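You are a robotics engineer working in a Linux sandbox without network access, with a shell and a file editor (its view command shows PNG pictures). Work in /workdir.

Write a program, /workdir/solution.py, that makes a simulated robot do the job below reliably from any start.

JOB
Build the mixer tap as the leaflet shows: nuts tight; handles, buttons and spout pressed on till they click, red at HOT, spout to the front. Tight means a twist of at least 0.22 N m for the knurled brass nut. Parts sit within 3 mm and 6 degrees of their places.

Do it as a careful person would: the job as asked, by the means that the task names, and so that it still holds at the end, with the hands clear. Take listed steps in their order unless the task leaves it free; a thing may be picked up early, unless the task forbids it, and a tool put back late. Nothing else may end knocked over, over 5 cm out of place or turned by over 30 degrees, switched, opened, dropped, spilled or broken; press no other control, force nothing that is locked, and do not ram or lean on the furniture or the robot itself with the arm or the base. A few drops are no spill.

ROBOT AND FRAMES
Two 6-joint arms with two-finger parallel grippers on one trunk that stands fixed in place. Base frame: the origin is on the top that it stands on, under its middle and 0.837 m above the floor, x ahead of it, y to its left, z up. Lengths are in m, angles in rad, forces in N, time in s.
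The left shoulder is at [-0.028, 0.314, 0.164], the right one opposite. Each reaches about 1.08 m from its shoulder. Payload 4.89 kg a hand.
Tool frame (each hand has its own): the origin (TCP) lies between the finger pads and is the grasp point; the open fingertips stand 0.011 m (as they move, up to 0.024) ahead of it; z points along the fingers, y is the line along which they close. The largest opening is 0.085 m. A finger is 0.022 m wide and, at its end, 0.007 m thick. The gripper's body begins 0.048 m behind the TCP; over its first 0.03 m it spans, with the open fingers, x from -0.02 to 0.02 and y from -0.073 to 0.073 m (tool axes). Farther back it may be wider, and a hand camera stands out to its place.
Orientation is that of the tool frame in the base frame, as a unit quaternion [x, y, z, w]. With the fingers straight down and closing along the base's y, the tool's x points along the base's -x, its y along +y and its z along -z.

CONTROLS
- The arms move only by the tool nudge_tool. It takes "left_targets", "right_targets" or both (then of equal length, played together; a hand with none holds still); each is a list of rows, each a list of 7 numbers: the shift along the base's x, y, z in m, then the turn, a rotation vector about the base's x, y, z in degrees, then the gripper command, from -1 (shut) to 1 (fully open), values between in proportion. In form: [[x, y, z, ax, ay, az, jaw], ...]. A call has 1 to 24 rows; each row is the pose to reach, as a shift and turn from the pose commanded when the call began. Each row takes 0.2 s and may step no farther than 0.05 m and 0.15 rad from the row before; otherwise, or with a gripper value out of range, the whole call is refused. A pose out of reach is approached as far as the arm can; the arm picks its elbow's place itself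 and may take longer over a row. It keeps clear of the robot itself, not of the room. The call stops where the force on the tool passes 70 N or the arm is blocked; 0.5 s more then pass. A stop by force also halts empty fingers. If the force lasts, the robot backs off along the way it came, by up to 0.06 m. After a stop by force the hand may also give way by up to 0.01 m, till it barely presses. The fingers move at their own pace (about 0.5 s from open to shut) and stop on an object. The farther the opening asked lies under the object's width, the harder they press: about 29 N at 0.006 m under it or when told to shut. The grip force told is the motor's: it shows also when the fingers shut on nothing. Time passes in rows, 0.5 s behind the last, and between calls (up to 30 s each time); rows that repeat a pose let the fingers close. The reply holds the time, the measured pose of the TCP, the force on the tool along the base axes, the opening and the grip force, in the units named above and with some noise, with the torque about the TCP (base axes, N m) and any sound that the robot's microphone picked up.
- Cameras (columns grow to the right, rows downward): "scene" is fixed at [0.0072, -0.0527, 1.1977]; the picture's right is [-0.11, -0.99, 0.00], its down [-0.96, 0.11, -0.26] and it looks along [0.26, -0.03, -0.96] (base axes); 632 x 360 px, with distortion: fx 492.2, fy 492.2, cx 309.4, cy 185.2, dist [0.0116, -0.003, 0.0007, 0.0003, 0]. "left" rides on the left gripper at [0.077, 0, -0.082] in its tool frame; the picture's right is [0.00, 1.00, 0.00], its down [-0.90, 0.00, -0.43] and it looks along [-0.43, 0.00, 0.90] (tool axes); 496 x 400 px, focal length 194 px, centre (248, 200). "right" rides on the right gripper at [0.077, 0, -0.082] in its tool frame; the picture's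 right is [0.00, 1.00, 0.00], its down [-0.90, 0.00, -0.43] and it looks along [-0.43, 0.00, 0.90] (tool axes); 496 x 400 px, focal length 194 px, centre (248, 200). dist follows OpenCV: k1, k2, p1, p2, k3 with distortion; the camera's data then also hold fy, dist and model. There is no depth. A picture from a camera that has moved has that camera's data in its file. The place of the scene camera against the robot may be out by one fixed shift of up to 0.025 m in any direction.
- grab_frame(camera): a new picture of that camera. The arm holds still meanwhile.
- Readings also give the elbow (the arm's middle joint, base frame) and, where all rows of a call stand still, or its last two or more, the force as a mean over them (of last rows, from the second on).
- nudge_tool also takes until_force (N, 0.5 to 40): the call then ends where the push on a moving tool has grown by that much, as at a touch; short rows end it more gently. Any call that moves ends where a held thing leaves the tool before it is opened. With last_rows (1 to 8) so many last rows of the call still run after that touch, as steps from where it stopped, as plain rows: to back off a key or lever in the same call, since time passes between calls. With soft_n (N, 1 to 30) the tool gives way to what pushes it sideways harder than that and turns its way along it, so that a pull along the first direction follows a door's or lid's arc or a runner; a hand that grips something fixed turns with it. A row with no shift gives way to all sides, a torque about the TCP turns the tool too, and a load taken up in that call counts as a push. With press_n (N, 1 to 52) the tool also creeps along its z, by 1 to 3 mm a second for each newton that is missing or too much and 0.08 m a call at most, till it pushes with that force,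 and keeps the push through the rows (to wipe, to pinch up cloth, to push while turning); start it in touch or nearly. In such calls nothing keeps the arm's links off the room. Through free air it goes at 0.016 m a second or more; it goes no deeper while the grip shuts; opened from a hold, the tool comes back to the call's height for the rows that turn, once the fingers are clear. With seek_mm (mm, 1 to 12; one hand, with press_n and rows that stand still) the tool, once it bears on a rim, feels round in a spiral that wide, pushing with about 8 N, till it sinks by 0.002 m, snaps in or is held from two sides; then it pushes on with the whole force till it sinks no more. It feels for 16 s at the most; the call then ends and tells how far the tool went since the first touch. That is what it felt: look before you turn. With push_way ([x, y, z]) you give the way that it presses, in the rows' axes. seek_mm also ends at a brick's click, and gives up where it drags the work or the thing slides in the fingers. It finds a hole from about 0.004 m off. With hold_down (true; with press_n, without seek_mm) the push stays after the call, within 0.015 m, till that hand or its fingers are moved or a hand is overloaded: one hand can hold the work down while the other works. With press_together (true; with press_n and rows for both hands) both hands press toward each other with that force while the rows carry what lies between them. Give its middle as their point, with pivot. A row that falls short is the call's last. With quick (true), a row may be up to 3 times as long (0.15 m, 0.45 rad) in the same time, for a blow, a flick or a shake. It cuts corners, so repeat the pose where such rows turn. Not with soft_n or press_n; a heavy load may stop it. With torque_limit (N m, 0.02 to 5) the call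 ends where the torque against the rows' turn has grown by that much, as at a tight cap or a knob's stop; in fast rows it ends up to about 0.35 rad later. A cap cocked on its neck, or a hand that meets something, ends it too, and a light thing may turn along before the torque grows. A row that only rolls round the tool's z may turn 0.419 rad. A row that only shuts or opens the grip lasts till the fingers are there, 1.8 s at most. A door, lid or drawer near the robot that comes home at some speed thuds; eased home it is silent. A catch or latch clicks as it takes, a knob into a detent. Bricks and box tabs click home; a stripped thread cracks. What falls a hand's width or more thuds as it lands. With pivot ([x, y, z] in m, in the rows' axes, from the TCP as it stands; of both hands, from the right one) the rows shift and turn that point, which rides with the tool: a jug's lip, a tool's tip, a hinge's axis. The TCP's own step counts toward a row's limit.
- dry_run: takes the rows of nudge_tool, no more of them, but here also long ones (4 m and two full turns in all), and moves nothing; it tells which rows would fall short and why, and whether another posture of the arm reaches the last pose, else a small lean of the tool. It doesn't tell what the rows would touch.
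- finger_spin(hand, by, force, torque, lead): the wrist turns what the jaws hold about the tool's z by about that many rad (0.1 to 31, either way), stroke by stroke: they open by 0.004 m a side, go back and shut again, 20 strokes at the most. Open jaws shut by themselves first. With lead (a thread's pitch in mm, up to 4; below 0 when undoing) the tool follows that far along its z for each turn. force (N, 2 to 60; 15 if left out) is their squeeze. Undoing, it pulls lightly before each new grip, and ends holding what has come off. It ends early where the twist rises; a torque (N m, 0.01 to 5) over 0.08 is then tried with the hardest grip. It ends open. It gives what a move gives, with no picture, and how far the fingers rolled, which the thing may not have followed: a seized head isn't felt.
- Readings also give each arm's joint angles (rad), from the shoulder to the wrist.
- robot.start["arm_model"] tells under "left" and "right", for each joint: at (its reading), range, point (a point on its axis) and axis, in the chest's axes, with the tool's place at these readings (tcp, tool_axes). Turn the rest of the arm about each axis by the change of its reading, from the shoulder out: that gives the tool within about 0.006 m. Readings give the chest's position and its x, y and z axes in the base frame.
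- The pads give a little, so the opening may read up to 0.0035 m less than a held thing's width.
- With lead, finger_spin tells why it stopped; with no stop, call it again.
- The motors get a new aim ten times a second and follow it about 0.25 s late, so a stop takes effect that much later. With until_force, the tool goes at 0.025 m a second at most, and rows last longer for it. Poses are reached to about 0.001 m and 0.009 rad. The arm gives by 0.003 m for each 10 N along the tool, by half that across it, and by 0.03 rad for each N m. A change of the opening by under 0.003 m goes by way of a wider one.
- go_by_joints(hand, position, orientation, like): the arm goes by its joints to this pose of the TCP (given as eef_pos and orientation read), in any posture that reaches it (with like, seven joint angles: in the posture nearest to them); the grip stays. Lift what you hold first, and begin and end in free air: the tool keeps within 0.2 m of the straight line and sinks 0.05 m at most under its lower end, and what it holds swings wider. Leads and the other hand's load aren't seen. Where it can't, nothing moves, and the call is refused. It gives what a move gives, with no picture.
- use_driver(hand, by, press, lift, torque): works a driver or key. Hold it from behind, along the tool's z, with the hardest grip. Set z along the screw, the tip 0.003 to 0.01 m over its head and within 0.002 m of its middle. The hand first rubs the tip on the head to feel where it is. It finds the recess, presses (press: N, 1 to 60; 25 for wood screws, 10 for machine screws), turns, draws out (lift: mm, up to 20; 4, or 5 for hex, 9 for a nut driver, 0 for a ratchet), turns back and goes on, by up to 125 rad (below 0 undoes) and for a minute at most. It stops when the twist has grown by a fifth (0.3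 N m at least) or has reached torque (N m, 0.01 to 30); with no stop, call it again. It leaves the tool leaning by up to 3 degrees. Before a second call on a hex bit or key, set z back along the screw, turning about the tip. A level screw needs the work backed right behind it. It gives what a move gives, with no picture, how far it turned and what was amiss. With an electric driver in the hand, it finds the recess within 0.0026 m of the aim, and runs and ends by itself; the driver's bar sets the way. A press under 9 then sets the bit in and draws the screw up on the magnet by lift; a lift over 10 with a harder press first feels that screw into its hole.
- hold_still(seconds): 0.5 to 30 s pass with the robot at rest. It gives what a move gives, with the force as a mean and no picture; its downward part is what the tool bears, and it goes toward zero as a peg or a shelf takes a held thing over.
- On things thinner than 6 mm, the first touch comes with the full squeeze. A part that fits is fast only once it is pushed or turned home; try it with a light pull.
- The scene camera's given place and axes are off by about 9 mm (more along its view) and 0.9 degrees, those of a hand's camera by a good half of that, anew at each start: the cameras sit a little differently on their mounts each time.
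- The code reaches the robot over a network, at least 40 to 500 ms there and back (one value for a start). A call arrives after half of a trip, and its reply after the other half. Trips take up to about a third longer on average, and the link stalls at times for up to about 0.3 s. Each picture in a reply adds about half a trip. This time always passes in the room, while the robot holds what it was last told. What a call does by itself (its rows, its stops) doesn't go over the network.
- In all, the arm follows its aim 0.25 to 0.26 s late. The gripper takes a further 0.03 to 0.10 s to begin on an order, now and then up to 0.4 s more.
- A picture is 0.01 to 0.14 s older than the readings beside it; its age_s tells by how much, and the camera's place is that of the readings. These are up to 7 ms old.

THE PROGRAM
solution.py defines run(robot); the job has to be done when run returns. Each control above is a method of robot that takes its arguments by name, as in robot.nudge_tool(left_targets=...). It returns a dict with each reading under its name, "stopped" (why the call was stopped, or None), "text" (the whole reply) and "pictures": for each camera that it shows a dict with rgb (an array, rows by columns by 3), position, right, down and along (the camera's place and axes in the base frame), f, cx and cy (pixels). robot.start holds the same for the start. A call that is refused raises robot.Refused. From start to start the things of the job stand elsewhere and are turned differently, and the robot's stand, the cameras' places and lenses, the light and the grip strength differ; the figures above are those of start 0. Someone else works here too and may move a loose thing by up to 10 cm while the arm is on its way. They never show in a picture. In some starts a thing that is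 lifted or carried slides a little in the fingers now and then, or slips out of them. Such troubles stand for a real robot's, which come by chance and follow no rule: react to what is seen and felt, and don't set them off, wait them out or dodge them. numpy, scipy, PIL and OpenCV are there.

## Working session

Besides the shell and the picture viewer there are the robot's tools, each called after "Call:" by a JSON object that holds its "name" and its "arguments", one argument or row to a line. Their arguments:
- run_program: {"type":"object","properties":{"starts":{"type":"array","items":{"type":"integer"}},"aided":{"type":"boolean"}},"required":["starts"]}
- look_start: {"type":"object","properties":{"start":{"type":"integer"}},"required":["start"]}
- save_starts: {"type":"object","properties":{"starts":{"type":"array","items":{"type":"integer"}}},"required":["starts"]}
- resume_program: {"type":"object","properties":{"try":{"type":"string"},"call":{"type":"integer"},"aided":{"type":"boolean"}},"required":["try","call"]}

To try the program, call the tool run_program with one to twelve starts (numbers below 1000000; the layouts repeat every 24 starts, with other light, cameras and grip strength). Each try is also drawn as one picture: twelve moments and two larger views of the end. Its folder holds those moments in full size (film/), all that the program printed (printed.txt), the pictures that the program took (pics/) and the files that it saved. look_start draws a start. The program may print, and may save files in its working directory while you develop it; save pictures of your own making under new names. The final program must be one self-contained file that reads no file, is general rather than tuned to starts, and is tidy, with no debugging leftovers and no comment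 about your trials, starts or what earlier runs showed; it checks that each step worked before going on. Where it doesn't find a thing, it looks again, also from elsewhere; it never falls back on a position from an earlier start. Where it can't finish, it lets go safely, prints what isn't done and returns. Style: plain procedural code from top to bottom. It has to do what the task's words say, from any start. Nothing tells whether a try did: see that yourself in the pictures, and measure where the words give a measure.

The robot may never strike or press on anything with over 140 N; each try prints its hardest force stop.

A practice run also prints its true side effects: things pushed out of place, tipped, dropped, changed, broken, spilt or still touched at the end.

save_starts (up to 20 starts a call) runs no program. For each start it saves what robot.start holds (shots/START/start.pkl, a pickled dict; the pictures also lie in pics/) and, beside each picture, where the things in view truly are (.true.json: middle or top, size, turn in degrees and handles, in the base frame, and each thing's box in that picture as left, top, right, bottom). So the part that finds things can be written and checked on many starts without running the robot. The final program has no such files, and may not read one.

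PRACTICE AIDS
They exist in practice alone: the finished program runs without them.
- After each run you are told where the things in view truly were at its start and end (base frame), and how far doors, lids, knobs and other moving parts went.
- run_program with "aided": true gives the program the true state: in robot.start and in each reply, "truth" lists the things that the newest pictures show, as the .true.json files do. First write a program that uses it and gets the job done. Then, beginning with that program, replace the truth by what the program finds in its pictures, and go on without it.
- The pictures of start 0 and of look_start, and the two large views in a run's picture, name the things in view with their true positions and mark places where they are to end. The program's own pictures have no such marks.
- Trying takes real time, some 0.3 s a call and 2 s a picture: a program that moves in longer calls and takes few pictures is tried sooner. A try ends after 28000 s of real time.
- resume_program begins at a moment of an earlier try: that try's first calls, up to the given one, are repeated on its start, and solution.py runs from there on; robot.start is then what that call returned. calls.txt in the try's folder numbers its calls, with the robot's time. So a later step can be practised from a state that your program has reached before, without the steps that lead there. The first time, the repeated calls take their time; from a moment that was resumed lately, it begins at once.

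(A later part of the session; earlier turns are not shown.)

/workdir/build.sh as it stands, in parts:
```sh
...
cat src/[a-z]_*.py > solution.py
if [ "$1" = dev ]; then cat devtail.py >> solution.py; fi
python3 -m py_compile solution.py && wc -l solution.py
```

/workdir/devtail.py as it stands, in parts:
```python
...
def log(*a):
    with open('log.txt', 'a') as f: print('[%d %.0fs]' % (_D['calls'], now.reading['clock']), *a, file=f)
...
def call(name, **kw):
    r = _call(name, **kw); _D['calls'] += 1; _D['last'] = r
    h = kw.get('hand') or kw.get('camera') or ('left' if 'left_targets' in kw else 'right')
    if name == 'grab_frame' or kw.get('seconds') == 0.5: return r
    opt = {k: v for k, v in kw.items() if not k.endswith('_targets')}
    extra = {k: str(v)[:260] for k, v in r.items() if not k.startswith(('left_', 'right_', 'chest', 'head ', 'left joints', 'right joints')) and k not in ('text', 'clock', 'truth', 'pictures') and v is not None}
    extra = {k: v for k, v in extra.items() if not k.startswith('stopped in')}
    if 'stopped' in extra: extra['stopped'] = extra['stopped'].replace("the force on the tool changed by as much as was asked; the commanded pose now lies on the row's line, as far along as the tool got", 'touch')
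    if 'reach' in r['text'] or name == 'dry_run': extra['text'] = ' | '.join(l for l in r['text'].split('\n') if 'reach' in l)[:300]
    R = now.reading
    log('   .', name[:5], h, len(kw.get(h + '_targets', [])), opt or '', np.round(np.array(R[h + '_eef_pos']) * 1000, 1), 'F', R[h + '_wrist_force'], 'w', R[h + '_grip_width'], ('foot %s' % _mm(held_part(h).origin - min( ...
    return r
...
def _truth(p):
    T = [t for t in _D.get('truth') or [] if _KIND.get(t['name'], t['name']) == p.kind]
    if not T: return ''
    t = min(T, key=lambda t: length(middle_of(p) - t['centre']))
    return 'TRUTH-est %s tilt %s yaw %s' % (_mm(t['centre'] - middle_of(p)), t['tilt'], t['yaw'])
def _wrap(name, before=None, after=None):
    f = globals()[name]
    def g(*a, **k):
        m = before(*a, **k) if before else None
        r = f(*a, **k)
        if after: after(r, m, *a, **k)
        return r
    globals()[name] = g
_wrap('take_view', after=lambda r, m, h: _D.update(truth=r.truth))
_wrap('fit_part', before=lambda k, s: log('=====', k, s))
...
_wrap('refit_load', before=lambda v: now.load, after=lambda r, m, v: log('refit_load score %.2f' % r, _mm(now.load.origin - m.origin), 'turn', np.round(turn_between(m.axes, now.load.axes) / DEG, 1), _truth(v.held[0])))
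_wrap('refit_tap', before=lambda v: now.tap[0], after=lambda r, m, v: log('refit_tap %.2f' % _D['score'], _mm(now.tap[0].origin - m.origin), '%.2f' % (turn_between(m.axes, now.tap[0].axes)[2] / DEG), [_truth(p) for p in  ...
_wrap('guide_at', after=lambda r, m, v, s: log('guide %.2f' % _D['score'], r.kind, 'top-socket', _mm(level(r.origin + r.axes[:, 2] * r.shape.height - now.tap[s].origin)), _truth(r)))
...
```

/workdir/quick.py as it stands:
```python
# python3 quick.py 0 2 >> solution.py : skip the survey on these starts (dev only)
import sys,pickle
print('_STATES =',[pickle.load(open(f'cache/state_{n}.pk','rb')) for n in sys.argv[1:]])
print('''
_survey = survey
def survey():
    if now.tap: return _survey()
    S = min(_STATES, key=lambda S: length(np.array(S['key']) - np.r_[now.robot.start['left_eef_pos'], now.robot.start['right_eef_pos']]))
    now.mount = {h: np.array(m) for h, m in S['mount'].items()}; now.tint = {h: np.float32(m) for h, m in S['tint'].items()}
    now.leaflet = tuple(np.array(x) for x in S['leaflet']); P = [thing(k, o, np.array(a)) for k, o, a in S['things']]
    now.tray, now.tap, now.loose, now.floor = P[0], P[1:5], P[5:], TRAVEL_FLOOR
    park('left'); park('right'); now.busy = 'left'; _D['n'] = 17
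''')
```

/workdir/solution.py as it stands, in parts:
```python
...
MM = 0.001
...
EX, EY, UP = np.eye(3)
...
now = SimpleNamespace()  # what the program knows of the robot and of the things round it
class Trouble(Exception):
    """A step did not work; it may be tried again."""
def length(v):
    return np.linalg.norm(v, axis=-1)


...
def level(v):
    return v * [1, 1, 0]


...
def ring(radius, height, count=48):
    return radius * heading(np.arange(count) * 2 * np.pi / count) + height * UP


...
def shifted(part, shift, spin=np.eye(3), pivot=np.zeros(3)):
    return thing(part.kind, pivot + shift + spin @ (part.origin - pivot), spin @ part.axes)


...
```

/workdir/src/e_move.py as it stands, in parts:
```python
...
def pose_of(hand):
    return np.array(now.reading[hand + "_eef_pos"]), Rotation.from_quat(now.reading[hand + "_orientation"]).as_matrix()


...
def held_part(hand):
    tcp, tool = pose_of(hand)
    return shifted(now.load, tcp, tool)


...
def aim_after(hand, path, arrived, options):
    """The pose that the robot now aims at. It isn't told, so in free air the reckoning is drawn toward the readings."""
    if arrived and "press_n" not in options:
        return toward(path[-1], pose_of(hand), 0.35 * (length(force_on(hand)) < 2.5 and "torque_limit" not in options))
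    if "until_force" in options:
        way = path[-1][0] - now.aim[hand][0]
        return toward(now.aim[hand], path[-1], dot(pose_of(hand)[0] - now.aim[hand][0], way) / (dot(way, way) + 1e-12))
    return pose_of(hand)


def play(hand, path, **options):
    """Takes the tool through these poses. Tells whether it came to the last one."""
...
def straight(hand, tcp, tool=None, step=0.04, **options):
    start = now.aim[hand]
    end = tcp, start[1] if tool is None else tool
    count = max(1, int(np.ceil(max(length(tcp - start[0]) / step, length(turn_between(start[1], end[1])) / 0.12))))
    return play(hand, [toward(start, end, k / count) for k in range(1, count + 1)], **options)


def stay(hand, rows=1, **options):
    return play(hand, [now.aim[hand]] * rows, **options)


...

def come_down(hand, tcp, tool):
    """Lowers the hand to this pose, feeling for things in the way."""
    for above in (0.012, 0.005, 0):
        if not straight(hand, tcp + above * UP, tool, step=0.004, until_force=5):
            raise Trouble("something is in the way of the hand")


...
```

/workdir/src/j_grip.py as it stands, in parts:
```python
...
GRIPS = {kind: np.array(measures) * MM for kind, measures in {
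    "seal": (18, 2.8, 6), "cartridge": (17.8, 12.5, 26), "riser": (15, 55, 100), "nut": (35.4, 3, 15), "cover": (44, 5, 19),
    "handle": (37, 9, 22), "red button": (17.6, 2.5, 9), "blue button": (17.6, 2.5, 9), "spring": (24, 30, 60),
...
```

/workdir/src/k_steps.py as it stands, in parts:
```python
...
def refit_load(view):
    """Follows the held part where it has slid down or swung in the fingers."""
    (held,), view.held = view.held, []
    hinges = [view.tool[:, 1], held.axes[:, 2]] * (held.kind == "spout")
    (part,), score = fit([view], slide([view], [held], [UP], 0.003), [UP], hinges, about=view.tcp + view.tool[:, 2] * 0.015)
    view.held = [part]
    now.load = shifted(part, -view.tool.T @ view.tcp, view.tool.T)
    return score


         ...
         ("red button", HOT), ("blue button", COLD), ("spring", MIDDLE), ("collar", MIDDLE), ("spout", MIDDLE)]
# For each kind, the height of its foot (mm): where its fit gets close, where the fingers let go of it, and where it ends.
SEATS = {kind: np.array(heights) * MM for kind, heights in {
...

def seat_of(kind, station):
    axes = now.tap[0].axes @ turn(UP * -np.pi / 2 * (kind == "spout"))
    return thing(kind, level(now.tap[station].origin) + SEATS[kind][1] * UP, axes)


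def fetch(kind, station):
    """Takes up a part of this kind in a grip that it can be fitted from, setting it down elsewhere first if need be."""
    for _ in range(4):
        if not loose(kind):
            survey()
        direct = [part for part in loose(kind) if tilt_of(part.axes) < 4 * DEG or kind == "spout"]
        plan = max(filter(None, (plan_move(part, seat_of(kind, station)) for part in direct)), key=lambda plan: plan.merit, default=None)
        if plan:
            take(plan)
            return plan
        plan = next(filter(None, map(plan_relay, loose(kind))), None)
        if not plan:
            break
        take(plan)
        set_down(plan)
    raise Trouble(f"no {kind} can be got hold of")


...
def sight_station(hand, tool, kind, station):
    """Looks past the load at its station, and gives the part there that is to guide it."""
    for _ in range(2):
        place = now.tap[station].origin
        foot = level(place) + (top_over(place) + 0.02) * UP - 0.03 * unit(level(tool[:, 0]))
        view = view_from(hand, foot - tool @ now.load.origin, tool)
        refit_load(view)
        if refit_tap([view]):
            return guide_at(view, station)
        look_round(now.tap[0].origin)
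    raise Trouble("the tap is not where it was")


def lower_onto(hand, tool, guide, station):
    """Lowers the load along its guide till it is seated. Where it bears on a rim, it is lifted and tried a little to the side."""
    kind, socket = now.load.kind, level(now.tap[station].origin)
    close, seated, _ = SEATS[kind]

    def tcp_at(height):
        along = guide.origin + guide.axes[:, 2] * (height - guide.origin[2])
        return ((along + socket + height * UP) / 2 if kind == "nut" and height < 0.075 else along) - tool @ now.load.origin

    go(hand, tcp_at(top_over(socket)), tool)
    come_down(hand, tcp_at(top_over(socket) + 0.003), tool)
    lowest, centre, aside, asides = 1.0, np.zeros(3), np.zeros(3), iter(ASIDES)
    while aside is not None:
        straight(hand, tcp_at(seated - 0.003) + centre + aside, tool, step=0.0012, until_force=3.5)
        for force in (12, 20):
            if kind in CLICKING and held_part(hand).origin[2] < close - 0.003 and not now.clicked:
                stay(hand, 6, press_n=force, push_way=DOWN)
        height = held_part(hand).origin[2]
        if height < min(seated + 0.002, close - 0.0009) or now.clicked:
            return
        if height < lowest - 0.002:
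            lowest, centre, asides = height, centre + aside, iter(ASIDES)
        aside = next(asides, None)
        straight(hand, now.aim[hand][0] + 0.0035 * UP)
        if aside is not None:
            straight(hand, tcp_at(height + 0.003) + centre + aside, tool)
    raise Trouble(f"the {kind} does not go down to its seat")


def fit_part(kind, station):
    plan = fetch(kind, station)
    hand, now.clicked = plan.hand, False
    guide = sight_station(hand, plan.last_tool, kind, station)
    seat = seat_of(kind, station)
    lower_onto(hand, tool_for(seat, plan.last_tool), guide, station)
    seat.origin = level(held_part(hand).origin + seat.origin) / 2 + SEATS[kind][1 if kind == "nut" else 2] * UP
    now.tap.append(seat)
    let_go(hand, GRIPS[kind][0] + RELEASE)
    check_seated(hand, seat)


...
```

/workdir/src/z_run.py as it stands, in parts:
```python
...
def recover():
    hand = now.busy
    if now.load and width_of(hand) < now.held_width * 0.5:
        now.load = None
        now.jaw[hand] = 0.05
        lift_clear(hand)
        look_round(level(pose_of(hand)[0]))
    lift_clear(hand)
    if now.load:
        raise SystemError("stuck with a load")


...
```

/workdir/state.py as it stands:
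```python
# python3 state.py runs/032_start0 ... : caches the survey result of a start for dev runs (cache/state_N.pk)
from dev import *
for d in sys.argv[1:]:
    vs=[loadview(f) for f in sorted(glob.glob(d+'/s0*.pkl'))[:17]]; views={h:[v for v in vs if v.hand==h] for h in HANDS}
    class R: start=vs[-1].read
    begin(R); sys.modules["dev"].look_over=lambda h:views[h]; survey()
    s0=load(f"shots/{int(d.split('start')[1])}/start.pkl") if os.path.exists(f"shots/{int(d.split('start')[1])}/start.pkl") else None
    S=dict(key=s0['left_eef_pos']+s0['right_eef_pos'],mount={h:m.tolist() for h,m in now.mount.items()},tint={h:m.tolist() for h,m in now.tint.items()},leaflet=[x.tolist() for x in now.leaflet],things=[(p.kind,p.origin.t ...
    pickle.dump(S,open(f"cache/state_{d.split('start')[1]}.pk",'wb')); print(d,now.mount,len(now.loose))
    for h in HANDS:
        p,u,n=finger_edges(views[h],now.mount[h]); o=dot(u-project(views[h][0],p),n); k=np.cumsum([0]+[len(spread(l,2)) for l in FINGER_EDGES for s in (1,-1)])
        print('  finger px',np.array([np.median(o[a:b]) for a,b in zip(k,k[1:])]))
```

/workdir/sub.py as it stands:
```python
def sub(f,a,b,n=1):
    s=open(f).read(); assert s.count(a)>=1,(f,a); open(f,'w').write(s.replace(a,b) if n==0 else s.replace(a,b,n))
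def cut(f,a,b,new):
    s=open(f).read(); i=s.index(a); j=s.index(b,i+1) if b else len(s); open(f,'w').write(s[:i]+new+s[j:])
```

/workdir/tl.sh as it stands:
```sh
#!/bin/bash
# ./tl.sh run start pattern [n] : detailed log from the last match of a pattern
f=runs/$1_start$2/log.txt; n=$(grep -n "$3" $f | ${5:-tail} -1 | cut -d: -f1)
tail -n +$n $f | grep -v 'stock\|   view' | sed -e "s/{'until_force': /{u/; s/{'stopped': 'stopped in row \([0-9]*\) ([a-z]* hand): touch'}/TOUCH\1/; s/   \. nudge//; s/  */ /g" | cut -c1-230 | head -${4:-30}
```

```bash
cd /workdir; for s in 0 3 4; do grep -h 'plan \|LOW\|RELEASE\|SEAL\|refit_load\|PRESS\|TWIST\|CIRCLE\|Error\|Trouble' runs/033_start$s/log.txt | sed 's/  */ /g; s/turn \[[^]]*\]//; s/room.*//; s/^\[[^]]*\]//' | cut -c1-130; echo; done
```

```text
 LOW 4.5 tips 25.0 fit foot 19.0 truth [0.248, -0.286, 0.022] 0 w 0.0
 LOW 4.5 tips 26.9 fit foot 20.9 truth [0.248, -0.286, 0.022] 0 w 0.0
 LOW 3.5 tips 25.1 fit foot 19.0 truth [0.247, -0.284, 0.022] 0 w 0.0
 LOW 3.5 tips 27.7 fit foot 21.6 truth [0.247, -0.283, 0.022] 0 w 0.0
 LOW 2.5 tips 21.2 fit foot 20.8 truth [0.247, -0.284, 0.024] 2 w 0.0184
 LOW 2.5 tips 31.5 fit foot 30.7 truth [0.248, -0.283, 0.035] 2 w 0.0184
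 LOW 1.5 tips 20.4 fit foot 20.5 truth [0.247, -0.284, 0.023] 2 w 0.0183
 LOW 1.5 tips 30.2 fit foot 30.9 truth [0.247, -0.284, 0.033] 2 w 0.0183
 plan seal left lean 0 [0, 0] 
 refit_load score 0.83 [-0. -0. -0.4]  TRUTH-est [-0.7 -0. -0.8] tilt 1 yaw -91.0
 RELEASE off [ 0. 0. -0.] [ 0.7 0.6 54.5]
 SEAL [0.194, -0.071, 0.045] 0 [193.4 -71.8 42. ]
 plan seal left lean 0 [0, 0] 
 refit_load score 0.87 [ 0. -0. -1.7]  TRUTH-est [ 0.2 0.2 -0.2] tilt 6 yaw -77.0
 RELEASE off [ 0. -0. 0.] [ 0.7 0.1 54.8]
 SEAL [0.264, -0.043, 0.045] 0 [263.5 -42.7 42. ]
 plan seal left lean 7 [0.007, 0] 
 refit_load score 0.82 [0.2 0. 1.4]  TRUTH-est [-0.4 0.4 1.1] tilt 1 yaw -60.0
 RELEASE off [0. 0. 0.] [ 0.5 0.3 54.5]
 SEAL [0.334, -0.013, 0.049] 34 [333.8 -13.8 42. ]
 plan cartridge left lean 0 [0, 0] 
 refit_load score 0.77 [0. 0. 0.7]  TRUTH-est [-0.3 0.2 0.5] tilt 0 yaw -35.0
 PRESS 8 [ 0.4 -0. 47.9]
 PRESS 14 [ 0.4 -0. 47.9]
 PRESS 20 [ 0.5 -0.2 46.5]
 refit_load score 0.72 [ 0. -0. -0.8]  TRUTH-est [0.2 0.3 0.7] tilt 0 yaw -35.0
 SEAL [0.334, -0.013, 0.045] 0

 plan seal left lean 0 [0, 0] 
 refit_load score 0.74 [0. 0. 0.8]  TRUTH-est [-0.7 0. 1.6] tilt 1 yaw -75.0
 RELEASE off [1.2 1.2 0. ] [ 1.7 0.8 54.6]
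 SEAL [0.349, -0.2, 0.05] 41 [ 348.2 -200.3 42. ]
 plan seal left lean 7 [0.007, 0] 
 refit_load score 0.79 [0.1 0. 1. ]  TRUTH-est [-0.4 0.2 2.5] tilt 3 yaw -74.0
 RELEASE off [ 0. -0. 0.] [-0.1 0.1 52.7]
 SEAL [0.344, -0.124, 0.045] 0 [ 343.9 -124.4 42. ]
 plan seal left lean 7 [0.007, 0] 
 refit_load score 0.81 [0.2 0. 1.3]  TRUTH-est [-0.2 0.4 2.6] tilt 5 yaw -37.0
 RELEASE off [ 1.5 -0.8 0. ] [ 0.7 -1. 54.4]
 SEAL [0.341, -0.048, 0.048] 20 [340.5 -48.5 42. ]
 plan cartridge left lean 0 [0, 0] 
 refit_load score 0.75 [ 0. 0. -1.8]  TRUTH-est [-0.5 -0.3 -2. ] tilt 0 yaw 122.0
 PRESS 8 [-0. -0.2 50. ]
 PRESS 14 [-0. -0.2 50. ]
 PRESS 20 [-0. -0.2 49.2]
 refit_load score 0.74 [ 0. 0. -0.8]  TRUTH-est [-0. -0.8 -1.7] tilt 0 yaw 122.0
 SEAL [0.349, -0.2, 0.045] 0
 plan cartridge right lean 0 [0, 0] 
 refit_load score 0.82 [-0. -0. 0.9]  TRUTH-est [0.5 0.2 0.6] tilt 0 yaw -58.0
 PRESS 8 [ 0. -0.2 47.2]
 PRESS 14 [ 0.1 -0.2 47.2]
 PRESS 20 [ 0.4 0.1 46.1]
 refit_load score 0.78 [-0. -0. -1.5]  TRUTH-est [0.5 0.5 0.7] tilt 1 yaw -58.0
 SEAL [0.341, -0.049, 0.045] 0

 plan seal left lean 0 [0, 0] 
 refit_load score 0.79 [ 0. -0. -0.3]  TRUTH-est [-0.2 -0.5 1.3] tilt 6 yaw -59.0
 RELEASE off [1.5 0.9 0. ] [ 1.6 1.1 55.5]
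 SEAL [0.329, -0.026, 0.051] 50 [328.2 -27. 42. ]
 plan seal left lean 0 [0, 0] 
 refit_load score 0.80 [0. 0. 1.3]  TRUTH-est [-0.5 0.2 1.2] tilt 0 yaw -75.0
 RELEASE off [ 0. -0. 0.] [ 0.6 -0.7 54.7]
 SEAL [0.323, -0.103, 0.045] 0 [ 322.2 -102.8 42. ]
 plan seal left lean 15 [0.007, 0] 
 refit_load score 0.66 [ 0.1 -0. 0.3]  TRUTH-est [-0.2 0.2 0.6] tilt 2 yaw -75.0
 RELEASE off [ 0.4 -1.6 -0. ] [ 0.2 -1.7 54.6]
 SEAL [0.317, -0.18, 0.051] 45 [ 316.6 -178.3 42. ]
 plan cartridge left lean 0 [0, 0] 
 refit_load score 0.74 [-0. 0. 0.1]  TRUTH-est [-0.3 -0.4 0.5] tilt 0 yaw 116.0
 PRESS 8 [ 0.3 -0.9 54.8]
 PRESS 14 [-0.2 -0.6 48.1]
 PRESS 20 [-0.1 -0.6 48.1]
 refit_load score 0.73 [ 0. -0. -0.]  TRUTH-est [-0.2 0.3 -0.3] tilt 0 yaw 116.0
 SEAL [0.329, -0.026, 0.045] 0
 plan cartridge right lean 0 [0, 0] 
 refit_load score 0.70 [0. 0. 0.7]  TRUTH-est [ 0.5 -0.4 1. ] tilt 0 yaw -78.0
 PRESS 8 [-0.4 1.2 47.6]
 PRESS 14 [-0.4 1.2 47.6]
 PRESS 20 [-0.3 1.2 47.6]
 refit_load score 0.72 [-0. 0. -0.1]  TRUTH-est [-0.2 0. 0.1] tilt 0 yaw -78.0
 SEAL [0.317, -0.179, 0.045] 0
```

```bash
cd /workdir
python3 - <<'EOF'
from sub import *
sub('src/j_grip.py','"seal": (18, 2.8, 6)','"seal": (18, 1.5, 3.5)')
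f='src/e_move.py'
sub(f,'''    if "until_force" in options:
''','''    if "press_n" in options:
        return level(path[-1][0]) + pose_of(hand)[0] * UP, path[-1][1]
    if "until_force" in options:
''')
sub(f,'''    for above in (0.012, 0.005, 0):
        if not straight(hand, tcp + above * UP, tool, step=0.004, until_force=5):
            raise Trouble("something is in the way of the hand")
''','''    for above in (0.012, 0.004, 0):
        if not straight(hand, tcp + above * UP, tool, step=0.004, until_force=5):
            raise Trouble("something is in the way of the hand")
    home_in(hand, tcp, tool)
''')
sub(f,'''def come_down(''','''def home_in(hand, tcp, tool):
    """Aims at a pose close by again and again, till the hand rests in it as nearly as the arm's play allows."""
    for _ in range(4):
        play(hand, [(tcp, tool)] * 2)
        if length(pose_of(hand)[0] - tcp) < 0.0005:
            return


def come_down(''')
f='src/k_steps.py'
sub(f,'''    view.held = [part]
    now.load = shifted(part, -view.tool.T @ view.tcp, view.tool.T)
    return score
''','''    view.held = [part if hinges or held.origin[2] - part.origin[2] > 0.0022 else held]
    now.load = shifted(view.held[0], -view.tool.T @ view.tcp, view.tool.T)
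    return score
''')
cut(f,'# For each kind, the height','def seat_of','''# For each kind: the height of its foot (mm) where its fit gets close, where the fingers let go and where it ends; the push (N).
SEATS = {kind: np.array(measures) * [MM, MM, MM, 1] for kind, measures in {
    "seal": (62, 55.5, 42, 0), "cartridge": (56, 48, 48, 14), "riser": (56, 48, 48, 14), "nut": (59, 53, 48.5, 5),
    "cover": (54, 46, 46, 5), "handle": (90, 82, 82, 10), "red button": (111, 105, 105, 10), "blue button": (111, 105, 105, 10),
    "spring": (72, 63.5, 63.5, 0), "collar": (132, 123.5, 123.5, 0), "spout": (146, 134, 134, 12)}.items()}
CLICKING = ("handle", "red button", "blue button", "spout")
DOWN = [0, 0, -1]
ASIDES = np.vstack([np.zeros(3), ring(0.0011, 0, 7)[np.arange(7) * 3 % 7], ring(0.0023, 0, 11)[np.arange(11) * 4 % 11]])


''')
sub(f,"close, seated, _ = SEATS[kind]","close, seated, _, push = SEATS[kind]")
cut(f,'''        straight(hand, tcp_at(seated - 0.003)''','''    raise Trouble(f"the {kind} does not go down''','''        touched = not straight(hand, tcp_at(seated - 0.004) + centre + aside, tool, step=0.0012, until_force=3.5)
        if push and not now.clicked and (touched or kind in CLICKING):
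            stay(hand, 6, press_n=push, push_way=DOWN)
        height = held_part(hand).origin[2]
        if kind in CLICKING and height < close - 0.002 and not now.clicked:
            stay(hand, 8, press_n=22, push_way=DOWN)
        if height < (seated + close) / 2 or now.clicked:
            return
        if height < lowest - 0.002:
            lowest, centre, asides = height, centre + aside, iter(ASIDES)
        aside = next(asides, None)
        straight(hand, now.aim[hand][0] + 0.004 * UP)
        if aside is not None:
            home_in(hand, tcp_at(height + 0.003) + centre + aside, tool)
''')
sub(f,'''    plan = fetch(kind, station)
    hand, now.clicked = plan.hand, False
''','''    if not now.load:
        now.plan = fetch(kind, station)
    plan, hand, now.clicked = now.plan, now.busy, False
''')
sub('src/z_run.py','''    if now.load:
        raise SystemError("stuck with a load")
''','')
sub('src/z_run.py','range(4)','range(2)')
sub('devtail.py',"if now.load and 'until_force' in kw","if now.load and ('until_force' in kw or 'press_n' in kw)")
sub('devtail.py',"_wrap('take_view', after=","_wrap('check_seated', after=lambda r, m, h, p: log('PLACED', p.kind, _truth(p)))\n_wrap('take_view', after=")
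sub('devtail.py',", [_truth(p) for p in now.tap[-1:] if p.kind != 'socket']))","))")
EOF
./build.sh dev; ./par.sh flow.py 4;  python3 quick.py 0 2 3 4 >> solution.py
```

```text
1615 solution.py
0 0 sim 1143 calls 660 cpu 50 18 [] 
2 1 sim 1190 calls 690 cpu 67 18 [] 
1 7 sim 1119 calls 657 cpu 52 18 [] 
3 2 sim 1118 calls 656 cpu 62 18 [] 
```

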